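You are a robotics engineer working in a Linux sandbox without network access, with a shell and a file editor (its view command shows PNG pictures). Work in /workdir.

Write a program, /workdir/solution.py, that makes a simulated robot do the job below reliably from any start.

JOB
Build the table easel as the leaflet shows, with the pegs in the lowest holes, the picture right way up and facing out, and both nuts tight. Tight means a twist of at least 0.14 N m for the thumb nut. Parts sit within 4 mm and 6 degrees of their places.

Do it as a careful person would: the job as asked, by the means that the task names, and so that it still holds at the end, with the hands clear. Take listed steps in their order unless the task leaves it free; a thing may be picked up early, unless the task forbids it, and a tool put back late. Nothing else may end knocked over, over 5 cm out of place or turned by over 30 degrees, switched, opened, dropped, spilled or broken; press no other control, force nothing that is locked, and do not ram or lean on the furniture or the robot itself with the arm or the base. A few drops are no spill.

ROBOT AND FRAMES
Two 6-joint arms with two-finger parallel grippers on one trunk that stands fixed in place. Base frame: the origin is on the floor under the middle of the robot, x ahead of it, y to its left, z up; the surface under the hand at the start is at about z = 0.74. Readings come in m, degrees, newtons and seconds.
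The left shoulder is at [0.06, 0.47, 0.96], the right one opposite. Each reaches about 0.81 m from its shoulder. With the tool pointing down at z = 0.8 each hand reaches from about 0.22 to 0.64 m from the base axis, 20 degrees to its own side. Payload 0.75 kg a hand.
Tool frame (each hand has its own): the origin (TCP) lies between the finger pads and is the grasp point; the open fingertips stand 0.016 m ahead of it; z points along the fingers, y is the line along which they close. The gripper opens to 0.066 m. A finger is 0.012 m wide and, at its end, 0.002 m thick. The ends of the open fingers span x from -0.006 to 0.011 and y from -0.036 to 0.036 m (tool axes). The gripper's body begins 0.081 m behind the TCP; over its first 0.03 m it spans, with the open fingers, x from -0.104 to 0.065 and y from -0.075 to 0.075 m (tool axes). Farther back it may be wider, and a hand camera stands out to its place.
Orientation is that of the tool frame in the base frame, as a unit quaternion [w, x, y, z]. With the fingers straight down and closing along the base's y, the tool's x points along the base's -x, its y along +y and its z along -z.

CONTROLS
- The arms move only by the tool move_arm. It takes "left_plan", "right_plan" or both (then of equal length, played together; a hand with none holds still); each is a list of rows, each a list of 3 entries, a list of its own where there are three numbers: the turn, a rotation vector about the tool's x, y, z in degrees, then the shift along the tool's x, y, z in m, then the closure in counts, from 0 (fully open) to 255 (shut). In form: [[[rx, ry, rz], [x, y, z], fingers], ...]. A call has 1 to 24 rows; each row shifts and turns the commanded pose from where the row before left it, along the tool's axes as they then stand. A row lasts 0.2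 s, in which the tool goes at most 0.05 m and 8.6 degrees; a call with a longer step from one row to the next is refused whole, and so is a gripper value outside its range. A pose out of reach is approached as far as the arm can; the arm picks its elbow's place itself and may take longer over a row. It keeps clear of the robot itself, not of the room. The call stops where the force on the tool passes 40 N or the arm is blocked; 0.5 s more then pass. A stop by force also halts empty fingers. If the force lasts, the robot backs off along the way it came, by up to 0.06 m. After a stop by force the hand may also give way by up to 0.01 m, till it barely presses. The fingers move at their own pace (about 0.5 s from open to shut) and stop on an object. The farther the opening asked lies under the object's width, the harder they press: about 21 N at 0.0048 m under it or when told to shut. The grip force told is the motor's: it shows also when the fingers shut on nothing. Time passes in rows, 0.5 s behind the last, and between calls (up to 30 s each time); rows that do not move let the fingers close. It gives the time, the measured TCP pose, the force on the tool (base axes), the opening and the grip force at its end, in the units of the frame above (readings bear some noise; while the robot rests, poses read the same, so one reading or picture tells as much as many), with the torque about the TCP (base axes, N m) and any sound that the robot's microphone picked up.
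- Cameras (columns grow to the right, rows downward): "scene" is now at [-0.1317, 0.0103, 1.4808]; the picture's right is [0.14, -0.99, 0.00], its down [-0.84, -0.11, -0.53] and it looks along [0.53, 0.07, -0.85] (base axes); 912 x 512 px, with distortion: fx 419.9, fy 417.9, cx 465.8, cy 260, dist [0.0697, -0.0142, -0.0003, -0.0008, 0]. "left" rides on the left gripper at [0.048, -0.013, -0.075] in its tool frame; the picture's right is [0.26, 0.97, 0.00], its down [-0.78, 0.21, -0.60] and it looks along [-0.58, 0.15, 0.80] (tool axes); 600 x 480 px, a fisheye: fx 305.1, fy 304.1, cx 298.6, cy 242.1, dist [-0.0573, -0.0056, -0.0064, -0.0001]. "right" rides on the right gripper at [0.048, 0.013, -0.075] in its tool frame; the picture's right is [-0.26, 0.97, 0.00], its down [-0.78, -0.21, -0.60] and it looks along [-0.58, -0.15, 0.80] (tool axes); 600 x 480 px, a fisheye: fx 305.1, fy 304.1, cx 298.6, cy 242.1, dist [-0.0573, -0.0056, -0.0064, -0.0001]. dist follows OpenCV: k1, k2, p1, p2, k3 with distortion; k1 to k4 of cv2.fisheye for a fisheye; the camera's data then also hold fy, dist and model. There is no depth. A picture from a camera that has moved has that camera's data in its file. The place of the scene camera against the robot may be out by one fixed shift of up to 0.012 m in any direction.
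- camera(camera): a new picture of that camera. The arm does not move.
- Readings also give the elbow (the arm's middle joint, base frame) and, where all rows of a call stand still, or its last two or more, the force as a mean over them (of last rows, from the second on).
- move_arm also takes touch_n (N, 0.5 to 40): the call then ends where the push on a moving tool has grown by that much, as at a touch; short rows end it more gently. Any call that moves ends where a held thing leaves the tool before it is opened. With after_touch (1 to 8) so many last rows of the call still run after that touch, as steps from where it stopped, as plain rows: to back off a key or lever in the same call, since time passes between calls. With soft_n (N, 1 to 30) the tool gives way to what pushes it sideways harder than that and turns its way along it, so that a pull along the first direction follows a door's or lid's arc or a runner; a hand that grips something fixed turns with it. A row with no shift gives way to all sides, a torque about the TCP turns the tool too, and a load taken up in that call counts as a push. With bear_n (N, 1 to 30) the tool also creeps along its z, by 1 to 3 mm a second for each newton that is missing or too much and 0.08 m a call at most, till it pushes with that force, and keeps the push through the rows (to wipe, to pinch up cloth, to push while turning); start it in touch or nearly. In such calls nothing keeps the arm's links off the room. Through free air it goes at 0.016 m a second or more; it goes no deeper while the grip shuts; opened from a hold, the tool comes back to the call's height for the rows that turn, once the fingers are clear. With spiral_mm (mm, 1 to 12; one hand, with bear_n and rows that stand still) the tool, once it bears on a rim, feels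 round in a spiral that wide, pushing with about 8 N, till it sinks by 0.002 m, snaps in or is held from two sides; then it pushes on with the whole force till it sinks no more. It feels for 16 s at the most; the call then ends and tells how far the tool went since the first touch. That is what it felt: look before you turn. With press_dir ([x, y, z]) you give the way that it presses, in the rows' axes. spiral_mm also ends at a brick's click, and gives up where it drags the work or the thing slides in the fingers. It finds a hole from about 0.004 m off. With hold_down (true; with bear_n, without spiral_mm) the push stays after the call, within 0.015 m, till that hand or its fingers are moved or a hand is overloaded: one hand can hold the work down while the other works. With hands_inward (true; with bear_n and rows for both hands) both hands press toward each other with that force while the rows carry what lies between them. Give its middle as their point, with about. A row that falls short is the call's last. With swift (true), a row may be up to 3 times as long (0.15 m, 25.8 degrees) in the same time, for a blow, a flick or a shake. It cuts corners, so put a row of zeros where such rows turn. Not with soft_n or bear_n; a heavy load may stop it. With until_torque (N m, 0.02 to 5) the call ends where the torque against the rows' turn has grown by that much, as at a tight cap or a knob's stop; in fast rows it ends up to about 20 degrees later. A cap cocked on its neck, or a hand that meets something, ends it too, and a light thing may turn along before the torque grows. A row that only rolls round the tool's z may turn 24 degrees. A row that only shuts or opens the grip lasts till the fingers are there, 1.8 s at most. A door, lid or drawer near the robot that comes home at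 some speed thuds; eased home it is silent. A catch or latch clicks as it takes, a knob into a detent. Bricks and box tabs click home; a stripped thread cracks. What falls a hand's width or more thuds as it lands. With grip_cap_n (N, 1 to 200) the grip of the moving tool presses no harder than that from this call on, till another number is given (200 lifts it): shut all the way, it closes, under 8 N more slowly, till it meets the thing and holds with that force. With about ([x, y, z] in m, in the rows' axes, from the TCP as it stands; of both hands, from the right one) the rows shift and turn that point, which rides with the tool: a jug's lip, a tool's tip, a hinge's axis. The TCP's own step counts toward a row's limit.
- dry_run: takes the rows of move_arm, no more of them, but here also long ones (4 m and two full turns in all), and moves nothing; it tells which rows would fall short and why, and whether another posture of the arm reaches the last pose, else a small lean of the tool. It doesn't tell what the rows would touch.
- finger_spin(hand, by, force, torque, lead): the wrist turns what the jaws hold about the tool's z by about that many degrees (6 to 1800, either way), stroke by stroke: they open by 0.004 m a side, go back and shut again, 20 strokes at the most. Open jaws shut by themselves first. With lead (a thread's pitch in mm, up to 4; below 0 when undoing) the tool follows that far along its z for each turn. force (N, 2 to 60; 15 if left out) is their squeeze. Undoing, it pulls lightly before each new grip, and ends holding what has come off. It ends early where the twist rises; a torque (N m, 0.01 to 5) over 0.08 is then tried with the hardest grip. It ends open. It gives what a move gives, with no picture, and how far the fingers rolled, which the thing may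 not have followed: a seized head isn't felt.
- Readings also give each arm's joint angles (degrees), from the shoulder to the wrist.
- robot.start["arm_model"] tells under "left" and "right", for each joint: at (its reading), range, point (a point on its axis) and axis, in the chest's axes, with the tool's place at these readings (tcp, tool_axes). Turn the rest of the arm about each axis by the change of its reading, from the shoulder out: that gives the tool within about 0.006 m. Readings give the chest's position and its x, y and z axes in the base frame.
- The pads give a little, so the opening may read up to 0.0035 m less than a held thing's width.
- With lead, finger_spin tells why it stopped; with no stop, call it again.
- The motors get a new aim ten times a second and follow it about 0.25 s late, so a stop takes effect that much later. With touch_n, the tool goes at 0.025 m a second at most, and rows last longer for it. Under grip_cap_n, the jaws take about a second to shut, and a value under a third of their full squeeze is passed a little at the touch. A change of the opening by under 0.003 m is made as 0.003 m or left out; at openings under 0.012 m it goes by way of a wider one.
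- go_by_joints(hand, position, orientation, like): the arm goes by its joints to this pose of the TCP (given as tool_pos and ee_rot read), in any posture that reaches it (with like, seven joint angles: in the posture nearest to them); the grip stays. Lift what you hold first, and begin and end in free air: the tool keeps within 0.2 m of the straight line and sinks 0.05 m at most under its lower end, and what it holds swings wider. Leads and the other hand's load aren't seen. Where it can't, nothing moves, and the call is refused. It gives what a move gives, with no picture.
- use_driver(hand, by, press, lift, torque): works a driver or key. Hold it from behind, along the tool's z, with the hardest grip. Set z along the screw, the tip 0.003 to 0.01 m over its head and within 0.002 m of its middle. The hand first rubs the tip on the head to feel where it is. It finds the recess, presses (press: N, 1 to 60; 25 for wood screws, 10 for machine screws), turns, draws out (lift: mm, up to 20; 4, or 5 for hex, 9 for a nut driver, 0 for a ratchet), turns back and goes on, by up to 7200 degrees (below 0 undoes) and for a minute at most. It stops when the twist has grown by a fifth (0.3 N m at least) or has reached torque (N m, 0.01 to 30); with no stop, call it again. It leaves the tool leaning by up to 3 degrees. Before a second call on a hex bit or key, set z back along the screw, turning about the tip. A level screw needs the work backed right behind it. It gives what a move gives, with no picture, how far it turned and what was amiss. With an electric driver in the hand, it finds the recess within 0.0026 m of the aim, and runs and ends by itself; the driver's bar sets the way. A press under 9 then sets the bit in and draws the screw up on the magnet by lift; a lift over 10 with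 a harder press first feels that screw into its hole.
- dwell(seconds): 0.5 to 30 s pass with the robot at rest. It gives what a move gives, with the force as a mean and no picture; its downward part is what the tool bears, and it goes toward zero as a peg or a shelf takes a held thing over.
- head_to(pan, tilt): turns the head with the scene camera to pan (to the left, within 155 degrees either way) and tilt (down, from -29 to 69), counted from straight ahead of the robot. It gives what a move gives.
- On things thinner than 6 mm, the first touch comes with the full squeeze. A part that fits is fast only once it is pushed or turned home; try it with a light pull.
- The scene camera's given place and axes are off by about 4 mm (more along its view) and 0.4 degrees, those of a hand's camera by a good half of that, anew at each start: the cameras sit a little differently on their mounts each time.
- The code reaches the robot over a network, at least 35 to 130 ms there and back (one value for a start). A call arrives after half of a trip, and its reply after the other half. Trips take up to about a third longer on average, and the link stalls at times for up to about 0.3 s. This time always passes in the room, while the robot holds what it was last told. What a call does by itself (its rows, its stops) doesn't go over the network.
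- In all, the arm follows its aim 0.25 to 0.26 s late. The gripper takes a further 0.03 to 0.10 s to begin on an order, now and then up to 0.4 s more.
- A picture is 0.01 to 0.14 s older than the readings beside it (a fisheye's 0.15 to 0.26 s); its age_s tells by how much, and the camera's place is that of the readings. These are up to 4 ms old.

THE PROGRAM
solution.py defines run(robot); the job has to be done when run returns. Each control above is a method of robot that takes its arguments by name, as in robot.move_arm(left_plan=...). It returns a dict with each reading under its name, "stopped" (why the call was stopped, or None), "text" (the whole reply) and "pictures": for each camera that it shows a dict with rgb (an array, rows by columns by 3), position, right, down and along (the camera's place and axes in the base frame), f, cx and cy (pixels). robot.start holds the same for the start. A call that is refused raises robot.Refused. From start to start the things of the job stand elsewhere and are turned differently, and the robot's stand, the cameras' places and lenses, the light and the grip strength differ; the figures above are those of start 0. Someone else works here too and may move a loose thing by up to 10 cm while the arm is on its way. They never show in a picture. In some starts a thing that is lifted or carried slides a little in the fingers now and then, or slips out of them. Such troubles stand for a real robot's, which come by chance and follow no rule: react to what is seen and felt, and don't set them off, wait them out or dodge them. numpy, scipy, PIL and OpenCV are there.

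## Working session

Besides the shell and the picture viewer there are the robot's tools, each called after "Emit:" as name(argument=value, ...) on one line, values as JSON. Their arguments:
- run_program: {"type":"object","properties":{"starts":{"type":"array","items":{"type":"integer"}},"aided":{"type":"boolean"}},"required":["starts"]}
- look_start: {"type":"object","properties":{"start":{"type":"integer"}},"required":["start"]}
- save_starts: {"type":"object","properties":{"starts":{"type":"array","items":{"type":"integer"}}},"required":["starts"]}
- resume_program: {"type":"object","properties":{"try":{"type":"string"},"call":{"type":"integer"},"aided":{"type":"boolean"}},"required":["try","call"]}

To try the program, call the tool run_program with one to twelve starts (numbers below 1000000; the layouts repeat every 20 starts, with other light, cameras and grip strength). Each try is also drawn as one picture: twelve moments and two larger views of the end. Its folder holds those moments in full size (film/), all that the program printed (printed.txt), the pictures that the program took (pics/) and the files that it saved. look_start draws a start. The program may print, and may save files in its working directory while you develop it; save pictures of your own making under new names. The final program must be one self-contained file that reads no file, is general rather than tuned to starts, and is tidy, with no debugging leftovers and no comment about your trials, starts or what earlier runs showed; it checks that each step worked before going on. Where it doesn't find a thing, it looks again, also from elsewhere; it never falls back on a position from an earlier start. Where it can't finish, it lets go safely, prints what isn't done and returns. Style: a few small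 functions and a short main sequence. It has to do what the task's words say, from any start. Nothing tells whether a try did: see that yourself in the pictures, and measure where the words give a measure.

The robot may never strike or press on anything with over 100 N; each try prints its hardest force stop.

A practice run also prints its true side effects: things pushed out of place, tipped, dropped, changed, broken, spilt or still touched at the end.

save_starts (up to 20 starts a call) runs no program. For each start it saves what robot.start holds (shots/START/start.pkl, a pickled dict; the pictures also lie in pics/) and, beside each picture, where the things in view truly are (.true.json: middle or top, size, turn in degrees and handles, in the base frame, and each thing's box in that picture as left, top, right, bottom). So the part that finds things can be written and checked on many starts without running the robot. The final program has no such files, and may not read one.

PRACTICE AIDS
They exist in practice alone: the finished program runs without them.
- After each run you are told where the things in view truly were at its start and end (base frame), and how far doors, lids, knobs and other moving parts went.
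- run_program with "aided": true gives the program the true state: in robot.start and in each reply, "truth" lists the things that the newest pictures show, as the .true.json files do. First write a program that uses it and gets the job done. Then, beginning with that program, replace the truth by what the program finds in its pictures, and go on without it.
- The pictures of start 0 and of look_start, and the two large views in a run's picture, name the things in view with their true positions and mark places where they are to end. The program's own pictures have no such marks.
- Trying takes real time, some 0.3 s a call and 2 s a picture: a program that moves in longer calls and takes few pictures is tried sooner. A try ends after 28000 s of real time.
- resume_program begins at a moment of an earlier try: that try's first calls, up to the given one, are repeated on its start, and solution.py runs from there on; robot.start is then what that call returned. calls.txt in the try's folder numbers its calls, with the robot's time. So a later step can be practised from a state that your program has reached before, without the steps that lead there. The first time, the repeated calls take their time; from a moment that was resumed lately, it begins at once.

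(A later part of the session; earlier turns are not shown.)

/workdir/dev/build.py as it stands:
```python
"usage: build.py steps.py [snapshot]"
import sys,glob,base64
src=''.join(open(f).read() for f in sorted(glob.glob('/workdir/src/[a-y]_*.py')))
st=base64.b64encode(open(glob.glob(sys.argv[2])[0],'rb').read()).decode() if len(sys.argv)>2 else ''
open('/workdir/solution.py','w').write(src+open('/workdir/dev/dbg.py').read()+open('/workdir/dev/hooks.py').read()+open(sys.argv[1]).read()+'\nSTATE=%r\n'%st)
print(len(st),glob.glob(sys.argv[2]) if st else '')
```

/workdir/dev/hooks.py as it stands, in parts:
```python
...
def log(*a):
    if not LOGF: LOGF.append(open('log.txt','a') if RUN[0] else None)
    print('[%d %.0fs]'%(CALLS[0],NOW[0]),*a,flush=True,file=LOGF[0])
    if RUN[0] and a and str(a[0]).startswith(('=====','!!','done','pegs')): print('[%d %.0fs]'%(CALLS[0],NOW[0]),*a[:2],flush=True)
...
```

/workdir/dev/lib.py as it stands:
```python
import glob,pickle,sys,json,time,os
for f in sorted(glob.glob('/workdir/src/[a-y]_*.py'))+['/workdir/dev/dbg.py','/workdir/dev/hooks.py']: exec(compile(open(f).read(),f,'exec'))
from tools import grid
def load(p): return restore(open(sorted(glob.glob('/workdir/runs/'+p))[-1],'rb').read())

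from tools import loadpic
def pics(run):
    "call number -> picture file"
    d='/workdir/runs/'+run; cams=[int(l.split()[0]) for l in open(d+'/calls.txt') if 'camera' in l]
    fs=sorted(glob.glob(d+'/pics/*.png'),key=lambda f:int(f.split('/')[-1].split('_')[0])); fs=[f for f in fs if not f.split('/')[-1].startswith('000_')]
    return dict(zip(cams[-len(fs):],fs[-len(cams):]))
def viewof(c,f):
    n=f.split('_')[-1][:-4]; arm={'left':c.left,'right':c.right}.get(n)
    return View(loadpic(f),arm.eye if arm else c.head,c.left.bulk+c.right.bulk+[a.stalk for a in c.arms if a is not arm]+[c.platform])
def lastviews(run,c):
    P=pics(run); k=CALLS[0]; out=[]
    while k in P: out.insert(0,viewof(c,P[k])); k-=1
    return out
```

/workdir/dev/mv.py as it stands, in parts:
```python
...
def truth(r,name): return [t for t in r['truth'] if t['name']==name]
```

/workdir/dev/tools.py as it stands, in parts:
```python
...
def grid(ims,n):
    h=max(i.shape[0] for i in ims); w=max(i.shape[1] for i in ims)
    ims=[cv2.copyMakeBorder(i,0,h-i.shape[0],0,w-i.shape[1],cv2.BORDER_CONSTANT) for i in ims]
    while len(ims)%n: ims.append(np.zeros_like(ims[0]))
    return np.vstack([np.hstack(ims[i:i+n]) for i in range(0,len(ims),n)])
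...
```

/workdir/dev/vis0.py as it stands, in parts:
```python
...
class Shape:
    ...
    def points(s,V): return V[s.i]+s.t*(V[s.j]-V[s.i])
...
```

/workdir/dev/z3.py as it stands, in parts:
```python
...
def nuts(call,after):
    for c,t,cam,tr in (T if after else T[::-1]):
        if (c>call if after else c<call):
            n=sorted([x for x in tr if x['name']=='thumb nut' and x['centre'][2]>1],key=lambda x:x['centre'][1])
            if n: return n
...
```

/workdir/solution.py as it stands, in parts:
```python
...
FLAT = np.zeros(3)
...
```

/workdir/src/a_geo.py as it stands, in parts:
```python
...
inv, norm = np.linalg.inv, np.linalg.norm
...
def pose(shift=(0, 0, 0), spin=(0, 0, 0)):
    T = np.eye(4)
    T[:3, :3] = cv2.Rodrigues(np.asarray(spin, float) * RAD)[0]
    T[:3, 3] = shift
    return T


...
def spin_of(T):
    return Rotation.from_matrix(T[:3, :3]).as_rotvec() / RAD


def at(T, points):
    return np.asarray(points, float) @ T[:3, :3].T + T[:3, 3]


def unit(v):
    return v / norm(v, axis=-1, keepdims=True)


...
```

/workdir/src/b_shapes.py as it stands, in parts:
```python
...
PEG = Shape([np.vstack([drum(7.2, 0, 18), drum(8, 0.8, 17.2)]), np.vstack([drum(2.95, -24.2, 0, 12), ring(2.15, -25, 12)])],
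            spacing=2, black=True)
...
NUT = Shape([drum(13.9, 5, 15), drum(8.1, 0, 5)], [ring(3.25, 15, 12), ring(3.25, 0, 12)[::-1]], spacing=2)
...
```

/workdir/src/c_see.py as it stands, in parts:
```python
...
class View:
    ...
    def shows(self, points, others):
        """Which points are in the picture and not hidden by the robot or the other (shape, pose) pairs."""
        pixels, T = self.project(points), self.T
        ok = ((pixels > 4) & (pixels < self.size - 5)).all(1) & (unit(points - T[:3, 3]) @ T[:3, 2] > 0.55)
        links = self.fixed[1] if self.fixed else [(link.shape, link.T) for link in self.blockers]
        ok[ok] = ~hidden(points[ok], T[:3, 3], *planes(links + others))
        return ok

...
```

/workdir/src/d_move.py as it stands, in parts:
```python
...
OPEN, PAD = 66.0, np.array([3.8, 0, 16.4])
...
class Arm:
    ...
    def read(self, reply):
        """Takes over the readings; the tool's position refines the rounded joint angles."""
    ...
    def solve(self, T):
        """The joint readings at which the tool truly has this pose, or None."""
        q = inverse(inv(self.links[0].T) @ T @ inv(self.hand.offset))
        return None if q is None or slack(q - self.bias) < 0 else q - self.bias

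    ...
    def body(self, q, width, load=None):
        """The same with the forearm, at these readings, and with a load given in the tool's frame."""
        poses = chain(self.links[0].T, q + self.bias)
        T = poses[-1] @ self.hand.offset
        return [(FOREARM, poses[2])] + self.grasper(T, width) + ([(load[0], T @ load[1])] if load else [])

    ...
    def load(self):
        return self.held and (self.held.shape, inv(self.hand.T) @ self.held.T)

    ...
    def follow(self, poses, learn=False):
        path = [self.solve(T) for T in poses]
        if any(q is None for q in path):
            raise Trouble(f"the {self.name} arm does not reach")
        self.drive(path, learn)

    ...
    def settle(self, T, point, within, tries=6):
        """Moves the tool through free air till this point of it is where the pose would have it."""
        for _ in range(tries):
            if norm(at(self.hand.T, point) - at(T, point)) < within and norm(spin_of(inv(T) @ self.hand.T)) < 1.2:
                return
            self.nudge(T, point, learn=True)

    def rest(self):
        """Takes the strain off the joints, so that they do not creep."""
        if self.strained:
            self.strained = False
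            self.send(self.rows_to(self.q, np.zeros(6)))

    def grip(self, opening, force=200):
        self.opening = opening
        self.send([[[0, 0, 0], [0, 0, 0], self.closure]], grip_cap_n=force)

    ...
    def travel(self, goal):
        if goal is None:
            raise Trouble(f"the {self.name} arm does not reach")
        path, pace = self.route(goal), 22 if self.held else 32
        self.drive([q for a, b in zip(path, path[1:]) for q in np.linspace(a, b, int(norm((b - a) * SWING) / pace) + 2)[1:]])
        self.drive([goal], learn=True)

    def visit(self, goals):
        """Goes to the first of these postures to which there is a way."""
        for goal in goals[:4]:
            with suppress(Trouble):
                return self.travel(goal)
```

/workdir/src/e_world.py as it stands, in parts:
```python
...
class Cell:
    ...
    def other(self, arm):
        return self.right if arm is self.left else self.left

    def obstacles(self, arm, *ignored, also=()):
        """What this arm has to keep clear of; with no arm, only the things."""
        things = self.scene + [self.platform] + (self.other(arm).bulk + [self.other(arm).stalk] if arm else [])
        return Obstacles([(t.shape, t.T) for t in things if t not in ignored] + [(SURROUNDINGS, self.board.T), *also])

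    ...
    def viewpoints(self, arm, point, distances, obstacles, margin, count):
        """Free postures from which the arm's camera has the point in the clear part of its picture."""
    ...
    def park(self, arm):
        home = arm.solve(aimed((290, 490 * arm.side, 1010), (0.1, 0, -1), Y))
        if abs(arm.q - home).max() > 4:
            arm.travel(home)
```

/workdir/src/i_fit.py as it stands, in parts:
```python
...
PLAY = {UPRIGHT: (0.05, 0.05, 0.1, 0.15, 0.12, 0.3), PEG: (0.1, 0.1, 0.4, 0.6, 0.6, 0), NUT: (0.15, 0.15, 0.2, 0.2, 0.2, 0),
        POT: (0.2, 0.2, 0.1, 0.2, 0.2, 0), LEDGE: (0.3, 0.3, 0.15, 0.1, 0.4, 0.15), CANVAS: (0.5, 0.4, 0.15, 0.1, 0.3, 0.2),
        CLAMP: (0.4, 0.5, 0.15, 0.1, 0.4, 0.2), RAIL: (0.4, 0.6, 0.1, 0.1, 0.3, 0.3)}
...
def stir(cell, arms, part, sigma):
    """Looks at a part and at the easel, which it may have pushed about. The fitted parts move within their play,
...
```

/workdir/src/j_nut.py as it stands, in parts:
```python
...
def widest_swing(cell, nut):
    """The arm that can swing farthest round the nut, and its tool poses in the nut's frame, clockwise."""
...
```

```bash
cd /workdir/runs; for s in 0 1 7 2 13 17 14 5; do echo "#### $s"; awk '/pegs/{f=1} f' 026_start$s/log.txt | cut -c1-170 | head -32; done
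```

```text
#### 0
[1589 2714s] pegs 1.8 -5.0 canvas [ 2.09  1.02 -0.45] base [44.42 28.65 11.08]
[1589 2714s] shove peg0 1.3805675686464547 ('right', array([-0.1 , -0.09, -0.99]), array([-0.04,  1.  , -0.09]))
[1605 2754s] look ['l', 'r'] base 0.85 easel 0.79 up0 0.87 up1 0.91 peg0 0.34
#### 1
[1660 2640s] pegs 0.2 2.8 canvas [1.54 1.83 0.04] base [83.77 12.19 -2.99]
[1660 2640s] shove peg0 2.013213699940276 ('right', array([-0.14, -0.03, -0.99]), array([-0.07,  1.  , -0.02]))
[1674 2673s] look ['l', 'r'] base 0.84 easel 0.76 up0 0.90 up1 0.48 peg0 0.69
[1674 2673s]   reached -35.3 [-0.88 -0.04  9.56] base [83.66 12.52 -2.71]
[1678 2677s] look ['l', 'r'] base 0.82 easel 0.83 up0 0.83 up1 0.50 peg0 0.69
[1678 2677s]   reached -17.8 [-0.72  0.55  9.78] base [83.69 12.82 -2.8 ]
[1682 2681s] look ['l', 'r'] base 0.82 easel 0.82 up0 0.77 up1 0.50 peg0 0.69
[1682 2681s]   reached -10.3 [-0.37  0.81  9.72] base [83.67 12.8  -2.84]
[1686 2684s] look ['l', 'r'] base 0.83 easel 0.81 up0 0.80 up1 0.44 peg0 0.68
[1686 2684s]   reached -10.0 [-0.36  1.23  9.4 ] base [86.21 11.76 -1.63]
[1690 2687s] look ['l', 'r'] base 0.85 easel 0.81 up0 0.88 up1 0.56 peg0 0.65
[1690 2687s]   reached -9.3 [-0.5   1.24  9.07] base [89.29 10.4   0.03]
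[1694 2691s] look ['l', 'r'] base 0.83 easel 0.78 up0 0.85 up1 0.47 peg0 0.34
#### 7
[1691 2530s] pegs 3.7 1.1 canvas [ 3.25  0.5  -0.29] base [38.13 -1.83  0.4 ]
[1691 2530s] shove peg0 0.7929533925380758 ('right', array([-0.12, -0.04, -0.99]), array([ 0.23, -0.97,  0.01]))
[1705 2563s] look ['l', 'r'] base 0.77 easel 0.80 up0 0.81 up1 0.82 peg0 0.38
#### 2
[1458 2389s] pegs 1.4 -4.3 canvas [ 1.36 -1.79 -4.11] base [32.65 -3.7  -0.41]
[1458 2389s] shove peg0 1.7843815616388914 ('right', array([-0.12, -0.17, -0.98]), array([-0.11,  0.98, -0.15]))
[1474 2432s] look ['l', 'r'] base 0.87 easel 0.79 up0 0.78 up1 0.77 peg0 0.60
[1474 2432s]   reached -35.9 [-0.77  0.36  1.4 ] base [31.75 -4.08 -0.26]
[1478 2436s] look ['l', 'r'] base 0.82 easel 0.82 up0 0.84 up1 0.77 peg0 0.64
[1478 2436s]   reached -19.2 [-0.73  0.55  1.53] base [31.68 -4.12 -0.32]
[1482 2440s] look ['l', 'r'] base 0.85 easel 0.84 up0 0.84 up1 0.77 peg0 0.54
[1482 2440s]   reached -10.7 [-0.51  0.9   1.02] base [31.65 -4.04 -0.3 ]
[1486 2443s] look ['l', 'r'] base 0.83 easel 0.84 up0 0.86 up1 0.80 peg0 0.59
[1486 2443s]   reached -4.6 [-0.44  1.29  0.75] base [31.54 -3.99 -0.42]
[1490 2447s] look ['l', 'r'] base 0.82 easel 0.83 up0 0.86 up1 0.78 peg0 0.60
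[1490 2447s]   reached -2.0 [-0.27  1.42  0.82] base [31.52 -4.02 -0.37]
[1494 2450s] look ['l', 'r'] base 0.86 easel 0.89 up0 0.88 up1 0.78 peg0 0.65
[1494 2450s]   reached -1.3 [-0.45  1.18  0.83] base [31.57 -4.   -0.39]
[1498 2454s] look ['l', 'r'] base 0.85 easel 0.92 up0 0.89 up1 0.78 peg0 0.62
[1498 2454s]   reached -1.2 [-0.56  1.14  0.77] base [31.56 -4.09 -0.39]
[1502 2457s] look ['l', 'r'] base 0.85 easel 0.90 up0 0.88 up1 0.79 peg0 0.69
[1502 2457s]   reached -1.2 [-0.63  1.13  0.77] base [32.47 -4.33 -0.14]
[1504 2461s] shove peg1 1.711957359172679 ('right', array([-0.13, -0.07, -0.99]), array([-0.14,  0.99, -0.06]))
[1510 2480s] !! None ["right hand out of reach, approached as far as the arm can: row 2 (row 2: the arm would meet the robot's body; short by 0.003 m and 1.0 degrees)"]
[1519 2493s] look ['l', 'r'] base 0.83 easel 0.80 up0 0.85 up1 0.90 peg1 0.65
[1519 2493s]   reached -37.9 [-1.08  0.05  0.53] base [36.58 -6.08  1.11]
[1523 2497s] look ['l', 'r'] base 0.84 easel 0.86 up0 0.88 up1 0.91 peg1 0.54
[1523 2497s]   reached -18.2 [-0.9   0.2   1.01] base [36.7  -5.86  1.21]
[1527 2500s] look ['l', 'r'] base 0.83 easel 0.85 up0 0.86 up1 0.91 peg1 0.60
[1527 2500s]   reached -11.7 [-0.8   0.61  0.41] base [36.72 -5.79  1.21]
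[1531 2504s] look ['l', 'r'] base 0.83 easel 0.85 up0 0.89 up1 0.92 peg1 0.60
[1531 2504s]   reached -4.3 [-0.81  0.86  0.52] base [36.77 -5.89  1.18]
[1535 2508s] look ['l', 'r'] base 0.83 easel 0.84 up0 0.86 up1 0.88 peg1 0.59
[1535 2508s]   reached -1.6 [-0.85  0.92  0.36] base [36.82 -5.82  1.18]
[1539 2512s] look ['l', 'r'] base 0.80 easel 0.84 up0 0.86 up1 0.91 peg1 0.53
[1539 2512s]   reached -1.5 [-0.99  0.75  0.73] base [36.72 -5.82  1.22]
#### 13
[1740 2737s] pegs -6.1 0.6 canvas [-1.18  0.66 -0.99] base [33.38 -1.55  0.01]
[1740 2737s] shove peg0 1.2474505854233655 ('right', array([ 0.16,  0.32, -0.93]), array([-0.88,  0.47,  0.01]))
[1756 2775s] look ['l', 'r'] base 0.77 easel 0.86 up0 0.75 up1 0.83 peg0 0.48
[1756 2775s]   reached -34.0 [-0.84 -0.68  0.31] base [33.21 -0.92 -0.05]
[1760 2780s] look ['l', 'r'] base 0.73 easel 0.85 up0 0.83 up1 0.84 peg0 0.50
[1760 2780s]   reached -18.0 [-0.76 -0.25  0.62] base [33.19 -1.11  0.05]
[1764 2783s] look ['l', 'r'] base 0.81 easel 0.85 up0 0.82 up1 0.80 peg0 0.51
[1764 2783s]   reached -10.3 [-0.9  -0.04  0.63] base [33.29 -1.15  0.04]
[1768 2787s] look ['l', 'r'] base 0.80 easel 0.85 up0 0.82 up1 0.77 peg0 0.64
[1768 2787s]   reached -5.0 [-0.77  0.13  0.06] base [33.31 -1.1   0.03]
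[1772 2791s] look ['l', 'r'] base 0.80 easel 0.86 up0 0.85 up1 0.86 peg0 0.55
[1772 2791s]   reached -2.7 [-0.63  0.29  0.06] base [33.42 -1.09  0.03]
[1776 2794s] look ['l', 'r'] base 0.77 easel 0.84 up0 0.87 up1 0.76 peg0 0.58
[1776 2794s]   reached -2.4 [-0.53  0.68  0.34] base [33.61 -0.89  0.03]
[1780 2798s] look ['l', 'r'] base 0.75 easel 0.81 up0 0.83 up1 0.85 peg0 0.53
[1780 2798s]   reached -2.1 [-0.76  0.6   0.35] base [34.67 -0.79  0.27]
[1784 2802s] look ['l', 'r'] base 0.79 easel 0.82 up0 0.83 up1 0.79 peg0 0.49
[1784 2802s]   reached -2.2 [-0.76  0.79  0.2 ] base [37.22 -1.23  0.92]
[1786 2806s] shove peg1 2.1918652307721183 ('left', array([ 0.02, -0.25, -0.97]), array([-0.99, -0.13,  0.01]))
[1803 2850s] look ['l', 'r'] base 0.84 easel 0.89 up0 0.92 up1 0.82 peg1 0.54
[1803 2850s]   reached -36.8 [-0.31 -0.08  0.68] base [40.91 -4.49  2.69]
[1807 2854s] look ['l', 'r'] base 0.80 easel 0.90 up0 0.89 up1 0.88 peg1 0.60
[1807 2854s]   reached -15.6 [-0.36 -0.59  0.73] base [41.   -4.13  2.79]
[1811 2858s] look ['l', 'r'] base 0.80 easel 0.90 up0 0.87 up1 0.91 peg1 0.61
[1811 2858s]   reached -8.4 [-0.49 -0.37  0.4 ] base [41.01 -4.45  2.8 ]
[1815 2861s] look ['l', 'r'] base 0.82 easel 0.88 up0 0.85 up1 0.87 peg1 0.67
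[1815 2861s]   reached -3.0 [-0.43 -0.51 -0.08] base [41.05 -4.46  2.76]
[1819 2864s] look ['l', 'r'] base 0.81 easel 0.89 up0 0.87 up1 0.88 peg1 0.69
[1819 2864s]   reached -1.5 [-0.33 -0.34  0.15] base [41.03 -4.55  2.76]
[1823 2868s] look ['l', 'r'] base 0.78 easel 0.88 up0 0.84 up1 0.90 peg1 0.61
[1823 2868s]   reached -1.2 [-0.05 -0.73  0.46] base [41.59 -4.36  2.61]
[1827 2871s] look ['l', 'r'] base 0.80 easel 0.89 up0 0.85 up1 0.91 peg1 0.71
#### 17
[1524 2591s] pegs 0.8 1.4 canvas [ 2.69 -1.96  0.73] base [39.05  4.45  1.78]
[1524 2591s] shove peg0 1.0769014770656833 ('right', array([-0.11, -0.04, -0.99]), array([ 0.22, -0.98,  0.01]))
[1538 2622s] look ['l', 'r'] base 0.83 easel 0.86 up0 0.83 up1 0.75 peg0 0.55
[1538 2622s]   reached -33.8 [-1.02  0.39  7.37] base [38.63  4.86  1.95]
[1542 2627s] look ['l', 'r'] base 0.82 easel 0.86 up0 0.86 up1 0.75 peg0 0.53
[1542 2627s]   reached -18.0 [-1.01  0.33  7.18] base [38.81  4.93  1.91]
[1546 2630s] look ['l', 'r'] base 0.81 easel 0.86 up0 0.86 up1 0.75 peg0 0.54
[1546 2630s]   reached -11.0 [-1.01  0.15  6.83] base [38.99  5.    1.88]
[1550 2634s] look ['l', 'r'] base 0.80 easel 0.85 up0 0.75 up1 0.76 peg0 0.57
[1550 2634s]   reached -7.8 [-0.87  0.36  6.63] base [39.57  5.27  1.95]
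[1554 2637s] look ['l', 'r'] base 0.79 easel 0.84 up0 0.77 up1 0.76 peg0 0.48
[1554 2637s]   reached -7.3 [-0.79  0.51  6.22] base [43.07  4.33  3.29]
[1558 2640s] look ['l', 'r'] base 0.78 easel 0.85 up0 0.82 up1 0.72 peg0 0.51
[1558 2640s]   reached -7.1 [-0.56  0.36  5.89] base [46.62  3.03  4.38]
[1562 2644s] look ['l', 'r'] base 0.76 easel 0.85 up0 0.85 up1 0.74 peg0 0.58
[1562 2644s]   reached -5.0 [-0.8   0.35  3.85] base [49.95  3.37  5.21]
[1566 2648s] look ['l', 'r'] base 0.78 easel 0.86 up0 0.81 up1 0.80 peg0 0.57
[1566 2648s]   reached -3.2 [-0.75  0.36  2.1 ] base [54.86  1.39  7.07]
#### 14
[1611 2599s] pegs 1.3 1.6 canvas [2.08 1.18 0.49] base [45.79  0.03  3.5 ]
[1611 2599s] shove peg0 1.3792784597435839 ('right', array([ 0.09,  0.14, -0.99]), array([-0.99,  0.11, -0.07]))
[1627 2644s] look ['l', 'r'] base 0.82 easel 0.82 up0 0.77 up1 0.88 peg0 0.69
[1627 2644s]   reached -36.5 [-1.98  1.7  10.68] base [46.52  0.26  3.58]
[1628 2646s] !! None ["right hand out of reach, approached as far as the arm can: row 1 (row 1: the arm would meet the robot's body; short by 0.004 m and 0.0 degrees)"]
[1629 2647s] !! None ['the right forearm leant on something, up to 16 N']
[1631 2647s] look ['l', 'r'] base 0.77 easel 0.82 up0 0.78 up1 0.87 peg0 0.68
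[1631 2647s]   reached -43.6 [-1.96  1.65 10.54] base [45.84  0.88  3.57]
[1632 2650s] !! None ["right hand out of reach, approached as far as the arm can: row 4 (row 4: the arm would meet the robot's body; short by 0.004 m and 0.0 degrees)", '
[1633 2651s] !! None ['the right wrist leant on something, up to 12 N']
[1635 2651s] look ['l', 'r'] base 0.77 easel 0.84 up0 0.79 up1 0.88 peg0 0.68
[1635 2651s]   reached -73.8 [-1.93  1.67 10.67] base [46.24  0.48  3.54]
[1636 2654s] !! None ["right hand out of reach, approached as far as the arm can: row 3 (row 3: the arm would meet the robot's body; short by 0.008 m and 0.0 degrees)", '
[1637 2656s] !! None ['the right wrist leant on something, up to 19 N']
[1639 2656s] look ['l', 'r'] base 0.78 easel 0.82 up0 0.83 up1 0.85 peg0 0.69
[1639 2656s]   reached -180.2 [-1.8   1.47 10.52] base [46.38  0.77  3.48]
[1640 2662s] !! None ["right hand out of reach, approached as far as the arm can: row 16 (row 16: the arm would meet the robot's body; short by 0.003 m and 0.0 degrees)"]
[1641 2662s] !! None ["right hand out of reach, approached as far as the arm can: row 1 (row 1: the arm would meet the robot's body; short by 0.008 m and 0.0 degrees)"]
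[1644 2664s] look ['l', 'r'] base 0.77 easel 0.83 up0 0.83 up1 0.75 peg0 0.61
[1644 2664s]   reached -364.2 [-1.76  1.24 10.59] base [46.59  0.89  3.43]
#### 5
[1998 3008s] pegs 1.2 2.7 canvas [ 1.83  0.34 -1.5 ] base [ 64.21 -13.36   7.57]
[1998 3008s] shove peg0 -1.213162335055461 ('right', array([-0.06,  0.01, -1.  ]), array([ 0.04, -1.  , -0.01]))
```

```bash
cd /workdir/dev; export OMP_NUM_THREADS=1; python z2.py; python - <<'E'
import pickle
T=pickle.load(open('/workdir/runs/026_start17/truth.pkl','rb'))
for c,t,cam,tr in T:
    if c>1000 and any(x['name']=='ledge peg' for x in tr):
        print(c,cam)
        for x in tr: print(x)
        break
E
for s in 0 1 2 7 13 14 17; do ls ../runs/026_start$s/snap_* | xargs -n1 basename | sort -t_ -k2 -n | grep -E "rail|nut|seated|tight" | tr '\n' ' '; echo; done
```

```text
026_start0
   0  peg1:1,2 ledge:2,2 canvas:1,1 clamp:1,1 rail:1,1 nut0:1,1,4,4,5,6 nut1:6,7,9,11,12,14
   1  peg1:29,4 ledge:1,1 canvas:-0,0 clamp:0,0 rail:0,0 nut0:0,0,1,1,1,1 nut1:1,1,2,2,1,1
026_start1
   0  peg1:1,1 ledge:1,1 canvas:1,1 clamp:2,2 rail:1,1 nut0:1,1,1,1,1,1 nut1:8,9,10,10,10,9
   1  peg1:30,2 ledge:1,1 canvas:1,1 clamp:1,1 rail:1,0 nut0:0,1,1,1,1,1 nut1:1,1,1,1,1,1
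026_start2
   0  peg1:1,1 ledge:1,1 canvas:1,1 clamp:1,1 rail:-0,-0 nut0:0,0,0,0,0,0 nut1:2,2,1,1,1,1
   1  peg1:31,3 ledge:1,1 canvas:1,1 clamp:1,1 rail:1,1 nut0:1,1,1,1,1,1 nut1:1,2,2,1,1,1
026_start5
   0  peg1:0,1 ledge:1,1 canvas:1,1 clamp:1,1 rail:1,1 nut0:1,1,2,3,4,5 nut1:6,6,8,10,15,20
   1  peg1:25,9 ledge:1,1 canvas:1,1 clamp:0,0 rail:0,1 nut0:1,1,1,1,1,1 nut1:1,1,1,1,1,1
026_start7
   0  peg1:1,1 ledge:1,1 canvas:0,1 clamp:1,1 rail:1,2 nut0:2,2,2,3,4,6 nut1:6,7,8,10,12,15
   1  peg1:25,3 ledge:1,1 canvas:0,2 clamp:2,1 rail:-0,1 nut0:1,1,1,2,2,2 nut1:2,2,2,2,2,1
026_start13
   0  peg1:2,2 ledge:1,1 canvas:1,1 clamp:1,1 rail:1,1 nut0:1,1,1,1,1,1 nut1:2,2,2,2,2,1
   1  peg1:29,4 ledge:2,1 canvas:1,1 clamp:1,1 rail:1,1 nut0:1,1,1,1,1,1 nut1:2,2,2,2,2,1
026_start14
   0  peg1:1,1 ledge:1,1 canvas:1,1 clamp:1,1 rail:1,1 nut0:2,2,2,3,4,5 nut1:6,6,7,9,11,11
   1  peg1:30,1 ledge:1,1 canvas:1,1 clamp:1,1 rail:1,1 nut0:1,1,2,2,2,2 nut1:1,1,1,1,1,1
026_start17
   0  peg1:2,1 ledge:2,2 canvas:1,1 clamp:1,0 rail:1,1 nut1:2,3,5,7,8,7
   1  peg1:25,2 ledge:1,1 canvas:1,1 clamp:1,1 rail:1 nut0:1,1,1,1,2,1 nut1:2,2,1,2,1,1
1014 right
{'name': 'easel upright', 'centre': [0.455, -0.111, 0.897], 'size': [0.016, 0.016, 0.272], 'yaw': -91.0, 'tilt': 9, 'foot_top_z': [0.762, 1.033]}
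{'name': 'ledge peg', 'centre': [0.44, 0.009, 0.83], 'size': [0.016, 0.016, 0.043], 'yaw': -66.0, 'tilt': 85, 'foot_top_z': [0.818, 0.841]}
{'name': 'easel upright', 'centre': [0.457, 0.009, 0.897], 'size': [0.016, 0.016, 0.272], 'yaw': 90.0, 'tilt': 9, 'foot_top_z': [0.762, 1.033]}
{'name': 'canvas ledge', 'centre': [0.438, -0.051, 0.85], 'size': [0.21, 0.053, 0.025], 'yaw': -90.0, 'tilt': 6, 'foot_top_z': [0.835, 0.865]}
{'name': 'flower canvas', 'centre': [0.442, -0.053, 0.918], 'size': [0.178, 0.015, 0.127], 'yaw': -91.0, 'tilt': 10, 'foot_top_z': [0.854, 0.982]}
{'name': 'canvas clamp bar', 'centre': [0.461, -0.051, 0.983], 'size': [0.17, 0.049, 0.02], 'yaw': -90.0, 'tilt': 10, 'foot_top_z': [0.969, 0.997]}
{'name': 'easel head rail', 'centre': [0.476, -0.052, 1.016], 'size': [0.16, 0.022, 0.012], 'yaw': -90.0, 'tilt': 9, 'foot_top_z': [1.008, 1.023]}
{'name': 'blue dipper pot', 'centre': [0.345, -0.051, 0.779], 'size': [0.047, 0.046, 0.046], 'yaw': 94.0, 'tilt': 0, 'foot_top_z': [0.756, 0.802]}
{'name': 'thumb nut', 'centre': [0.476, -0.112, 1.031], 'size': [0.028, 0.028, 0.015], 'yaw': 156.0, 'tilt': 9, 'foot_top_z': [1.021, 1.041]}
{'name': 'thumb nut', 'centre': [0.327, 0.36, 0.749], 'size': [0.028, 0.028, 0.015], 'yaw': -72.0, 'tilt': 14, 'foot_top_z': [0.738, 0.761]}
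{'name': 'easel base', 'centre': [0.424, -0.051, 0.776], 'size': [0.22, 0.23, 0.054], 'yaw': -90.0, 'tilt': 0, 'foot_top_z': [0.749, 0.803]}
{'name': 'easel work board', 'centre': [0.389, -0.05, 0.764], 'size': [0.8, 0.32, 0.049], 'yaw': -90.0, 'tilt': 0, 'foot_top_z': [0.74, 0.789]}
{'name': 'blue tray', 'centre': [0.649, -0.235, 0.752], 'size': [0.1, 0.13, 0.025], 'yaw': -90.0, 'tilt': 0, 'foot_top_z': [0.74, 0.765]}
{'name': 'easel leaflet', 'centre': [0.74, 0.114, 0.873], 'size': [0.42, 0.193, 0.265], 'yaw': -91.0, 'tilt': 0, 'foot_top_z': [0.74, 1.005]}
snap_698_rail.pkl snap_744_nut0.pkl snap_1032_seated.pkl snap_1099_nut1.pkl snap_1389_seated.pkl snap_1438_nut1.pkl snap_1465_seated.pkl snap_1520_nut1.pkl snap_1559_seated.pkl snap_1575_tight.pkl 
snap_845_rail.pkl snap_928_nut0.pkl snap_1166_seated.pkl snap_1229_seated.pkl snap_1312_nut1.pkl snap_1599_seated.pkl snap_1631_seated.pkl snap_1644_tight.pkl 
snap_721_rail.pkl snap_802_nut0.pkl snap_1104_seated.pkl snap_1168_nut1.pkl snap_1430_seated.pkl snap_1443_tight.pkl 
snap_762_rail.pkl snap_842_nut0.pkl snap_1150_seated.pkl snap_1220_nut1.pkl snap_1576_seated.pkl snap_1664_seated.pkl snap_1675_tight.pkl 
snap_771_rail.pkl snap_850_nut0.pkl snap_1134_nut0.pkl snap_1162_seated.pkl snap_1261_nut1.pkl snap_1669_seated.pkl snap_1710_seated.pkl snap_1725_tight.pkl 
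snap_876_rail.pkl snap_926_nut0.pkl snap_1234_seated.pkl snap_1299_nut1.pkl snap_1583_seated.pkl snap_1596_tight.pkl 
snap_740_rail.pkl snap_821_nut0.pkl snap_1105_seated.pkl snap_1194_nut1.pkl snap_1497_seated.pkl snap_1509_tight.pkl 
```

```bash
cd /workdir/runs; for s in 2 13 17 0; do echo "#### $s"; grep -E "stroke|swing" 026_start$s/log.txt | cut -c1-150 | awk 'NR%4==1 || /swing/'; done
```

```text
#### 2
[814 1295s] swing right 25 [np.float64(0.08093241606314346)]
[859 1376s] stroke 8 w 27.4 err [-0.2   0.44 -1.04] [ 0.34 -0.1   0.19] twist 0.11 9.2 h 5.76 base [33.   -2.21  0.55]
[910 1463s] stroke 8 w 25.8 err [-0.4  -1.03 -0.42] [ 0.94  0.25 -1.77] twist 0.10 8.5 h 4.53 base [33.11 -2.31  0.46]
[957 1546s] stroke 8 w 27.2 err [-0.46 -0.08  0.59] [ 0.99  0.27 -0.67] twist 0.13 8.4 h 3.33 base [32.78 -2.32  0.5 ]
[1012 1636s] stroke 8 w 25.6 err [ 0.69 -0.4   0.07] [-0.1  -0.59 -2.76] twist 0.09 5.9 h 1.98 base [32.77 -2.54  0.51]
[1063 1723s] stroke 8 w 27.6 err [-0.26 -0.1   0.53] [ 1.89 -0.62 -4.79] twist 0.16 6.7 h 0.77 base [32.74 -2.4   0.53]
[1112 1800s] stroke 200 w 25.1 err [0.13 0.41 0.04] [ 1.42 -0.75 -1.08] twist 0.39 33.2 h 0.34 base [30.72 -3.29  0.22]
[1183 1911s] swing left 25 [np.float64(0.12209854386406631)]
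[1219 1975s] stroke 8 w 27.2 err [-0.28  0.61 -0.25] [ 0.14 -0.74 -0.33] twist 0.18 9.1 h 5.85 base [32.42 -4.1  -0.28]
[1266 2058s] stroke 8 w 27.4 err [-0.05 -0.57 -0.88] [ 0.17 -0.54 -1.6 ] twist 0.14 9.4 h 4.41 base [31.83 -4.1  -0.63]
[1316 2144s] stroke 8 w 25.6 err [0.71 0.22 0.81] [ 0.13 -0.86 -1.87] twist 0.18 8.5 h 3.01 base [32.46 -4.28 -0.68]
[1362 2227s] stroke 8 w 27.2 err [-0.67  0.29  0.03] [ 0.81 -0.02 -0.93] twist 0.16 8.8 h 1.78 base [32.38 -4.23 -0.69]
[1416 2317s] stroke 8 w 25.6 err [0.07 0.02 0.01] [-0.44 -0.56 -3.68] twist 0.17 8.6 h 0.40 base [32.22 -3.89 -0.72]
#### 13
[866 1402s] swing right 23 [np.float64(0.1604833235955309)]
[909 1480s] stroke 8 w 25.7 err [-0.42  0.42  0.9 ] [ 1.09  0.41 -0.61] twist 0.16 7.7 h 5.43 base [32.63 -1.24 -0.16]
[953 1558s] stroke 8 w 27.3 err [ 0.3   0.64 -0.77] [ 0.25  0.15 -2.04] twist 0.17 6.7 h 4.76 base [33.06 -1.42  0.05]
[1000 1639s] stroke 8 w 25.7 err [-0.6  -0.74  0.1 ] [-0.59  2.19 -1.3 ] twist 0.21 6.5 h 3.06 base [32.48 -0.9   0.1 ]
[1052 1723s] stroke 8 w 26.2 err [-0.15 -0.17 -0.81] [ 1.    1.5  -3.15] twist 0.20 6.0 h 1.86 base [32.13 -1.47  0.6 ]
[1100 1804s] stroke 8 w 27.5 err [-0.11 -0.04 -0.28] [-0.24  0.45 -1.5 ] twist 0.22 7.5 h 0.64 base [32.53 -0.78  0.25]
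[1147 1893s] swing right 23 [np.float64(0.13359470029614712)]
[1170 1925s] stroke 200 w 25.4 err [-0.34 -0.1  -0.94] [-0.37  0.05 -1.83] twist 0.61 27.5 h -0.08 base [32.12 -1.41  0.29]
[1273 2062s] swing left 15 [np.float64(0.14292340195337921)]
[1305 2110s] stroke 8 w 27.5 err [-0.34 -0.14 -0.49] [ 1.33 -0.11 -0.64] twist 0.16 8.8 h 5.67 base [33.82 -0.69 -0.28]
[1356 2183s] stroke 8 w 27.5 err [-0.45  0.74 -0.31] [ 1.16 -0.65 -0.19] twist 0.16 7.6 h 4.90 base [33.96 -1.53 -0.35]
[1401 2250s] stroke 8 w 27.5 err [-0.79 -0.19  0.03] [ 0.24  0.33 -0.87] twist 0.16 8.0 h 4.00 base [34.15 -1.06 -0.39]
[1452 2323s] stroke 8 w 27.5 err [ 0.13  0.17 -0.48] [ 0.85 -0.09 -1.29] twist 0.18 8.1 h 3.38 base [34.72 -2.71 -0.74]
[1496 2390s] stroke 8 w 27.5 err [-0.22  0.21  0.29] [ 0.7  -0.15 -1.47] twist 0.14 8.1 h 2.77 base [34.6  -1.91 -0.6 ]
[1547 2461s] stroke 8 w 27.5 err [ 0.08  0.41 -2.21] [ 0.64  0.15 -1.93] twist 0.16 7.4 h 2.01 base [34.46 -1.62 -0.54]
[1595 2530s] stroke 8 w 27.5 err [-0.55 -0.07 -0.32] [ 1.06 -0.11 -1.35] twist 0.13 8.2 h 1.17 base [33.6  -1.48 -0.51]
[1640 2597s] stroke 8 w 27.5 err [0.24 0.33 0.82] [ 1.5  -0.31 -1.86] twist 0.16 7.6 h 0.29 base [33.84 -2.24 -0.5 ]
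[1683 2653s] stroke 200 w 25.7 err [-0.48  1.01 -0.48] [ 0.22 -1.84 -0.79] twist -0.00 28.2 h -0.09 base [33.48 -1.26 -0.11]
#### 17
[837 1418s] swing right 25 [np.float64(0.14167386589520195)]
[884 1504s] stroke 8 w 25.5 err [ 0.31 -0.09 -0.51] [-0.65 -0.1  -1.6 ] twist 0.17 9.0 h 5.71 base [35.16 -0.45 -0.61]
[935 1594s] stroke 8 w 27.4 err [0.12 0.24 0.07] [ 0.45 -0.29 -1.02] twist 0.20 8.2 h 4.58 base [35.12 -0.39 -0.7 ]
[993 1689s] stroke 8 w 25.5 err [ 0.42 -0.36  1.64] [-0.81  0.16  0.32] twist 0.14 8.5 h 3.24 base [35.08 -0.35 -0.66]
[1056 1789s] stroke 8 w 25.5 err [0.09 0.3  3.03] [-0.63  1.14  0.75] twist 0.15 8.5 h 1.71 base [35.17 -0.39 -0.67]
[1102 1875s] stroke 8 w 27.4 err [-0.64 -0.23  0.27] [ 2.24 -2.31 -4.75] twist 0.31 7.6 h 0.62 base [35.15 -0.55 -0.66]
[1206 2056s] swing left 22 [np.float64(0.1701408031222421)]
[1226 2093s] stroke 8 w 25.5 err [ 0.24  0.55 -0.02] [ 0.08 -0.86 -3.61] twist 0.22 6.1 h 5.92 base [35.55 -0.65 -0.73]
[1268 2167s] stroke 8 w 25.5 err [-0.55  0.56 -0.33] [ 0.11  0.77 -1.42] twist 0.21 9.8 h 4.86 base [35.28 -0.43 -0.82]
[1314 2246s] stroke 8 w 25.5 err [-0.44 -0.06 -0.33] [ 0.55  0.24 -4.24] twist 0.22 8.4 h 3.76 base [35.58 -0.63 -0.83]
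[1361 2324s] stroke 8 w 25.5 err [ 0.3   0.33 -0.35] [ 0.69 -1.01 -2.23] twist 0.16 6.7 h 2.62 base [35.44 -0.28 -0.84]
[1408 2403s] stroke 8 w 25.5 err [-0.12  0.35 -0.86] [-0.27 -1.93 -4.09] twist 0.22 9.2 h 1.48 base [35.76 -0.06 -0.83]
[1460 2486s] stroke 8 w 27.4 err [-0.22  0.77 -0.32] [ 1.37  0.13 -2.26] twist 0.24 9.4 h 0.52 base [35.56 -0.37 -0.83]
[1505 2557s] stroke 200 w 26.3 err [ 0.42  1.15 -0.07] [ 1.53  0.01 -0.46] twist 0.67 32.8 h -0.08 base [39.09  4.84  1.63]
#### 0
[756 1289s] swing right 25 [np.float64(0.15309882110825435)]
[805 1377s] stroke 8 w 27.3 err [ 0.01 -0.04  0.8 ] [ 0.63  0.16 -1.82] twist 0.15 7.7 h 5.76 base [30.14 -0.46  0.12]
[861 1471s] stroke 8 w 27.3 err [-0.26 -0.14 -0.61] [ 0.06  0.21 -1.77] twist 0.13 8.1 h 4.38 base [29.95 -0.09 -0.06]
[910 1558s] stroke 8 w 25.8 err [ 0.93 -0.42 -0.26] [-0.2   0.62 -0.24] twist 0.19 7.1 h 3.13 base [29.86 -0.05 -0.13]
[964 1648s] stroke 8 w 27.3 err [ 0.69 -0.27 -0.41] [-0.03  0.66 -3.67] twist 0.23 7.6 h 1.66 base [29.94  0.1  -0.08]
[1017 1739s] stroke 8 w 26.1 err [ 0.27 -0.38  1.11] [ 0.67 -0.06 -4.41] twist 0.16 7.2 h 0.35 base [29.83 -0.14 -0.18]
[1110 1891s] swing left 25 [np.float64(0.08068883589060735)]
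[1120 1911s] stroke 8 w 27.5 err [-0.69 -0.08 -0.19] [ 1.02  0.11 -3.19] twist 0.12 7.3 h 6.68 base [30.03 -1.66  0.02]
[1171 1999s] stroke 8 w 26.1 err [-0.11  0.05  0.29] [ 0.74 -0.21 -0.72] twist 0.16 7.3 h 5.64 base [29.19 -1.81 -0.35]
[1229 2095s] stroke 8 w 25.8 err [-0.5  -0.84  1.28] [ 0.73 -0.2  -1.52] twist 0.13 6.2 h 4.35 base [28.77 -1.93 -0.36]
[1283 2186s] stroke 8 w 27.3 err [-0.32 -0.56 -0.94] [ 0.94  0.02 -1.25] twist 0.10 8.0 h 3.17 base [28.89 -2.04 -0.28]
[1333 2274s] stroke 8 w 25.8 err [ 0.89 -0.27  0.47] [0.75 0.54 1.24] twist 0.12 7.2 h 1.96 base [28.62 -1.93 -0.21]
[1387 2369s] stroke 8 w 25.2 err [-0.1   0.25 -0.14] [-3.13 -6.07 -4.65] twist 0.17 7.8 h 0.99 base [28.73 -1.58  0.1 ]
[1450 2480s] swing left 25 [np.float64(0.07026200295354486)]
[1463 2503s] stroke 8 w 25.5 err [ 0.14  0.83 -0.67] [-2.26 -4.48 -1.89] twist 0.14 7.9 h 0.56 base [35.58  9.09  4.14]
[1533 2621s] swing left 25 [np.float64(0.08847693961072031)]
```

```bash
cd /workdir/dev; cat > s12.py <<'E'
def steps(c):
    nut=c.nuts[1]; peg=c.pegs[0]; peg.shape=PEG
    arm,swing=widest_swing(c,nut); helper=c.other(arm)
    c.park(helper); arm.grip(42)
    arm.travel(arm.solve(nut.T @ swing[0] @ pose(-Z * 25)))
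    stir(c,[arm],nut,PLAY[NUT])
    point=at(peg.T,Z*18)
    swept=[p for T in swing[::3] for p in arm.body(arm.solve(nut.T@T),OPEN)]
    ch=c.viewpoints(helper,point,(95,170),c.obstacles(helper,also=swept),14,150)
    others=[(b.shape,b.T) for b in c.scene if b is not peg]
    def score(v):
        d=point-v.T[:3,3]
        return v.shows(at(peg.T,PEG.points[PEG.points[:,2]>8]),others).mean()*abs(unit(d)[1])**2/norm(d)
    ch.sort(key=lambda x:-score(x[1])); helper.grip(OPEN); helper.visit([q for q,_ in ch]); helper.rest()
    log('view',helper.eye.T[:3,3]-point,score(ch[0][1]))
    stir(c,c.arms,nut,PLAY[NUT])
    def shot(tag): c.robot.camera(camera=helper.name); log('shot',tag)
    arm.settle(nut.T @ swing[0], PAD, 2)
    def one(tag,bias=FLAT,force=8,sw=swing,down=1,fine=False):
        nearest = np.argmin([norm(spin_of(inv(nut.T @ T) @ arm.hand.T)) for T in sw])
        arm.follow([nut.T @ T for T in sw[nearest::-1]])
        stir(c,[arm],nut,PLAY[NUT])
        B=pose(c.base.T[:3,:3]@np.array(bias,float))
        arm.settle(B@nut.T @ sw[0], PAD, 1.2); arm.rest()
        if fine: shot(tag+' before')
        arm.grip(0,force)
        if fine: shot(tag+' grip')
        P=[B@nut.T @ pose(-Z * down*min(1, k / 3)) @ T for k, T in enumerate(sw[1:], 1)]
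        if fine:
            for j in range(0,len(P),4):
                arm.follow(P[j:j+4]); log('  err',(inv(c.base.T)@arm.hand.T@inv(P[min(j+3,len(P)-1)])@nut.T)[:3,3]-(inv(c.base.T)@nut.T)[:3,3]); shot(tag+' mid%d'%j)
        else: arm.follow(P)
        arm.rest(); arm.grip(42); shot(tag+' open')
    shot('first')
    for k in range(2): one('fine',fine=True)
    for k in range(3): one('plain')
    for k in range(3): one('back',(2,0,0))
    for k in range(3): one('ccw',sw=swing[::-1],down=-1)
    for k in range(3): one('front',(-1.5,0,0))
    for k in range(3): one('left',(0,2,0))
    for k in range(3): one('right',(0,-2,0))
    for k in range(3): one('soft',force=4)
    for k in range(3): one('up',down=-1.5)
    log('done')
E
python build.py s12.py '../runs/026_start0/snap_1099_nut1.pkl'; tail -3 ../runs/026_start0/calls.txt | cut -c1-150; sed -n 1099,1100p ../runs/026_start0/calls.txt | cut -c1-150
```

```text
494708 ['../runs/026_start0/snap_1099_nut1.pkl']
1603 2754.5 s move_arm
1604 2754.7 s camera
1605 2754.8 s camera
1099 1863.2 s camera
1100 1871.9 s move_arm
```

Emit:
resume_program(try="026_start0", call=1099, aided=true)

```text
start 0: the program ran to its end; ended at 2506 s after 413 calls; force stops 0; side effects: none; picture: runs/027_start0/film.png
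truly, at the start (base frame, m): easel upright middle [0.328, 0.215, 0.769], turned -90.0 degrees; ledge peg middle [0.378, 0.393, 0.777], turned -90.0 degrees; easel upright middle [0.328, 0.265, 0.769], turned -90.0 degrees; ledge peg middle [0.378, 0.337, 0.777], turned -90.0 degrees; canvas ledge middle [0.243, -0.215, 0.761], turned -90.0 degrees; flower canvas middle [0.464, -0.215, 0.812], turned -90.0 degrees; canvas clamp bar middle [0.327, -0.215, 0.762], turned -90.0 degrees; easel head rail middle [0.369, -0.235, 0.76], turned 92.0 degrees; blue dipper pot middle [0.445, 0.326, 0.772], turned 108.0 degrees; thumb nut middle [0.315, 0.319, 0.756], turned 177.0 degrees; thumb nut middle [0.325, 0.414, 0.756], turned 87.0 degrees; easel base middle [0.369, 0.05, 0.776], turned -90.0 degrees; easel work board middle [0.339, 0.05, 0.764], turned -90.0 degrees; easel leaflet middle [0.629, 0.321, 0.873], turned -95.0 degrees; blue tray middle [0.599, -0.135, 0.752], turned -90.0 degrees
truly, at the end (base frame, m): easel upright middle [0.402, -0.01, 0.897], turned 90.0 degrees; ledge peg middle [0.385, 0.11, 0.83], turned -65.0 degrees; easel upright middle [0.402, 0.11, 0.897], turned 90.0 degrees; ledge peg middle [0.374, -0.011, 0.83], turned -86.0 degrees; canvas ledge middle [0.384, 0.05, 0.85], turned -90.0 degrees; flower canvas middle [0.389, 0.05, 0.917], turned -90.0 degrees; canvas clamp bar middle [0.407, 0.05, 0.982], turned -90.0 degrees; easel head rail middle [0.421, 0.051, 1.016], turned -90.0 degrees; blue dipper pot middle [0.29, 0.049, 0.779], turned 63.0 degrees; thumb nut middle [0.422, 0.109, 1.029], turned -26.0 degrees; thumb nut middle [0.422, -0.01, 1.029], turned -17.0 degrees; easel base middle [0.37, 0.05, 0.776], turned -90.0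 degrees; easel work board middle [0.339, 0.05, 0.764], turned -90.0 degrees; blue tray middle [0.599, -0.135, 0.752], turned -90.0 degrees; easel leaflet middle [0.629, 0.321, 0.873], turned -95.0 degrees
[1512 2506s] done
```

```bash
cd /workdir/dev; export OMP_NUM_THREADS=1; cat > z7.py <<'E'
from lib import *
import re
run=sys.argv[1]
P_=pics(run); T={c:tr for c,t,cam,tr in pickle.load(open('/workdir/runs/%s/truth.pkl'%run,'rb'))}
L=[(int(m[1]),m[2]) for m in re.finditer(r'\[(\d+) \d+s\] shot (.*)',open('/workdir/runs/%s/log.txt'%run).read())]
for c,tag in L:
    tr=T[c]; f=lambda n:sorted([x for x in tr if x['name']==n],key=lambda x:x['centre'][1])
    print(c,tag.ljust(12),*['%s %s y%.0f t%d'%(n[-5:],(np.array(x['centre'])*1000).astype(int),x['yaw'],x['tilt']) for n in ('ledge peg','easel upright','canvas ledge') for x in f(n)[:1]])
cv2.imwrite('/workdir/v/a.png',grid([cv2.imread(P_[L[k][0]]) for k in (0,-1)],2))
E
python z7.py 027_start0; grep -E "view|  err" ../runs/027_start0/log.txt
```

```text
1119 first        e peg [380 -10 830] y-86 t85 right [401 -10 897] y90 t8 ledge [384  50 850] y-90 t8
1129 fine before  e peg [380 -10 830] y-86 t85 right [401 -10 897] y90 t8 ledge [384  50 850] y-90 t8
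1131 fine grip    e peg [380 -11 830] y-86 t85 right [401 -10 897] y90 t8 ledge [384  50 850] y-90 t8
1133 fine mid0    e peg [379 -11 830] y-86 t85 right [401 -10 897] y90 t8 ledge [384  50 850] y-90 t8
1135 fine mid4    e peg [379 -10 830] y-86 t85 right [401 -10 897] y90 t8 ledge [384  50 850] y-90 t8
1137 fine mid8    e peg [379 -10 830] y-86 t85 right [401 -10 897] y90 t8 ledge [383  50 850] y-90 t8
1139 fine mid12   e peg [379 -10 830] y-86 t85 right [401 -10 897] y90 t9 ledge [384  50 850] y-90 t9
1141 fine mid16   e peg [379 -10 830] y-86 t85 right [401 -10 897] y90 t9 ledge [384  50 850] y-90 t9
1143 fine mid20   e peg [379 -11 830] y-86 t85 right [401 -10 897] y90 t9 ledge [384  50 850] y-90 t9
1146 fine open    e peg [379 -10 830] y-86 t85 right [401 -10 897] y90 t9 ledge [384  50 850] y-90 t9
1155 fine before  e peg [379 -10 830] y-86 t85 right [401 -10 897] y90 t9 ledge [384  50 850] y-90 t9
1157 fine grip    e peg [379 -10 830] y-86 t85 right [401 -10 897] y90 t9 ledge [384  50 850] y-90 t9
1159 fine mid0    e peg [379 -11 830] y-86 t85 right [401 -10 897] y90 t9 ledge [384  49 850] y-90 t9
1161 fine mid4    e peg [379 -11 830] y-86 t85 right [401 -10 897] y90 t9 ledge [384  49 850] y-90 t9
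1163 fine mid8    e peg [379 -11 830] y-86 t85 right [401 -10 897] y90 t9 ledge [384  49 850] y-90 t9
1165 fine mid12   e peg [379 -11 830] y-86 t85 right [401 -11 897] y90 t9 ledge [384  49 850] y-90 t9
1167 fine mid16   e peg [379 -11 830] y-86 t85 right [402 -11 897] y90 t9 ledge [384  49 850] y-90 t9
1169 fine mid20   e peg [379 -11 830] y-86 t85 right [401 -11 897] y90 t9 ledge [384  49 850] y-90 t9
1172 fine open    e peg [379 -11 830] y-86 t85 right [401 -10 897] y90 t9 ledge [384  49 850] y-90 t9
1186 plain open   e peg [379 -11 830] y-86 t85 right [401 -11 897] y90 t9 ledge [384  49 850] y-90 t9
1202 plain open   e peg [379 -11 830] y-86 t85 right [401 -11 897] y90 t9 ledge [384  50 850] y-90 t9
1215 plain open   e peg [379 -11 830] y-86 t85 right [401 -10 897] y90 t9 ledge [384  50 850] y-90 t9
1232 back open    e peg [379 -10 830] y-86 t85 right [401 -10 897] y90 t9 ledge [384  51 850] y-90 t9
1246 back open    e peg [378 -10 830] y-86 t85 right [401 -10 897] y90 t9 ledge [384  51 850] y-90 t9
1260 back open    e peg [378 -10 830] y-86 t85 right [402 -10 897] y90 t9 ledge [384  50 850] y-90 t9
1271 ccw open     e peg [378 -10 830] y-86 t85 right [402 -10 897] y90 t9 ledge [384  50 850] y-90 t9
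1286 ccw open     e peg [378 -10 830] y-86 t85 right [402 -10 897] y90 t9 ledge [384  50 850] y-90 t9
1298 ccw open     e peg [378 -10 830] y-86 t85 right [402 -10 897] y90 t9 ledge [384  50 850] y-90 t9
1310 front open   e peg [378 -11 830] y-86 t85 right [402 -11 897] y90 t9 ledge [384  50 850] y-90 t9
1326 front open   e peg [377 -11 830] y-86 t85 right [401 -11 897] y90 t9 ledge [384  49 850] y-90 t9
1340 front open   e peg [377 -11 830] y-86 t86 right [401 -11 897] y90 t9 ledge [384  49 850] y-90 t9
1353 left open    e peg [377 -11 830] y-86 t85 right [402 -11 897] y90 t9 ledge [384  49 850] y-90 t9
1370 left open    e peg [377 -10 830] y-86 t86 right [402 -10 897] y90 t9 ledge [384  50 850] y-90 t9
1385 left open    e peg [377 -10 830] y-86 t86 right [402 -10 897] y90 t9 ledge [384  50 850] y-90 t9
1398 right open   e peg [376 -11 830] y-86 t86 right [401 -10 897] y90 t9 ledge [384  50 850] y-90 t9
1411 right open   e peg [376 -11 830] y-86 t86 right [402 -10 897] y90 t9 ledge [384  50 850] y-90 t9
1425 right open   e peg [376 -11 830] y-86 t86 right [401 -11 897] y90 t9 ledge [384  49 850] y-90 t9
1438 soft open    e peg [376 -11 830] y-86 t86 right [402 -11 897] y90 t9 ledge [384  49 850] y-90 t9
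1452 soft open    e peg [375 -11 830] y-86 t86 right [402 -11 897] y90 t9 ledge [384  49 850] y-90 t9
1467 soft open    e peg [375 -11 830] y-86 t86 right [402 -11 897] y90 t9 ledge [384  50 850] y-90 t9
1484 up open      e peg [375 -11 830] y-86 t86 right [402 -10 897] y90 t9 ledge [384  50 850] y-90 t9
1499 up open      e peg [374 -11 830] y-87 t87 right [402 -11 897] y90 t9 ledge [384  50 850] y-90 t9
1512 up open      e peg [374 -11 830] y-86 t87 right [402 -10 897] y90 t9 ledge [384  50 850] y-90 t9
[1112 1905s] view [ -20.39 -160.04    9.78] 0.0060674431860678335
[1132 1923s]   err [-0.37  0.12 -1.09]
[1134 1925s]   err [-0.34  0.72 -0.97]
[1136 1926s]   err [-0.69  0.82 -1.17]
[1138 1928s]   err [ 1.47  0.09 -1.24]
[1140 1930s]   err [ 1.1   0.17 -1.28]
[1142 1932s]   err [ 1.69 -0.55 -1.11]
[1158 1950s]   err [ 0.24 -0.41 -0.76]
[1160 1952s]   err [-0.78 -0.05 -0.78]
[1162 1954s]   err [-0.97  0.1  -0.88]
[1164 1956s]   err [ 0.47 -0.12 -0.92]
[1166 1957s]   err [ 1.11 -0.76 -0.88]
[1168 1959s]   err [ 1.29 -0.37 -0.94]
```

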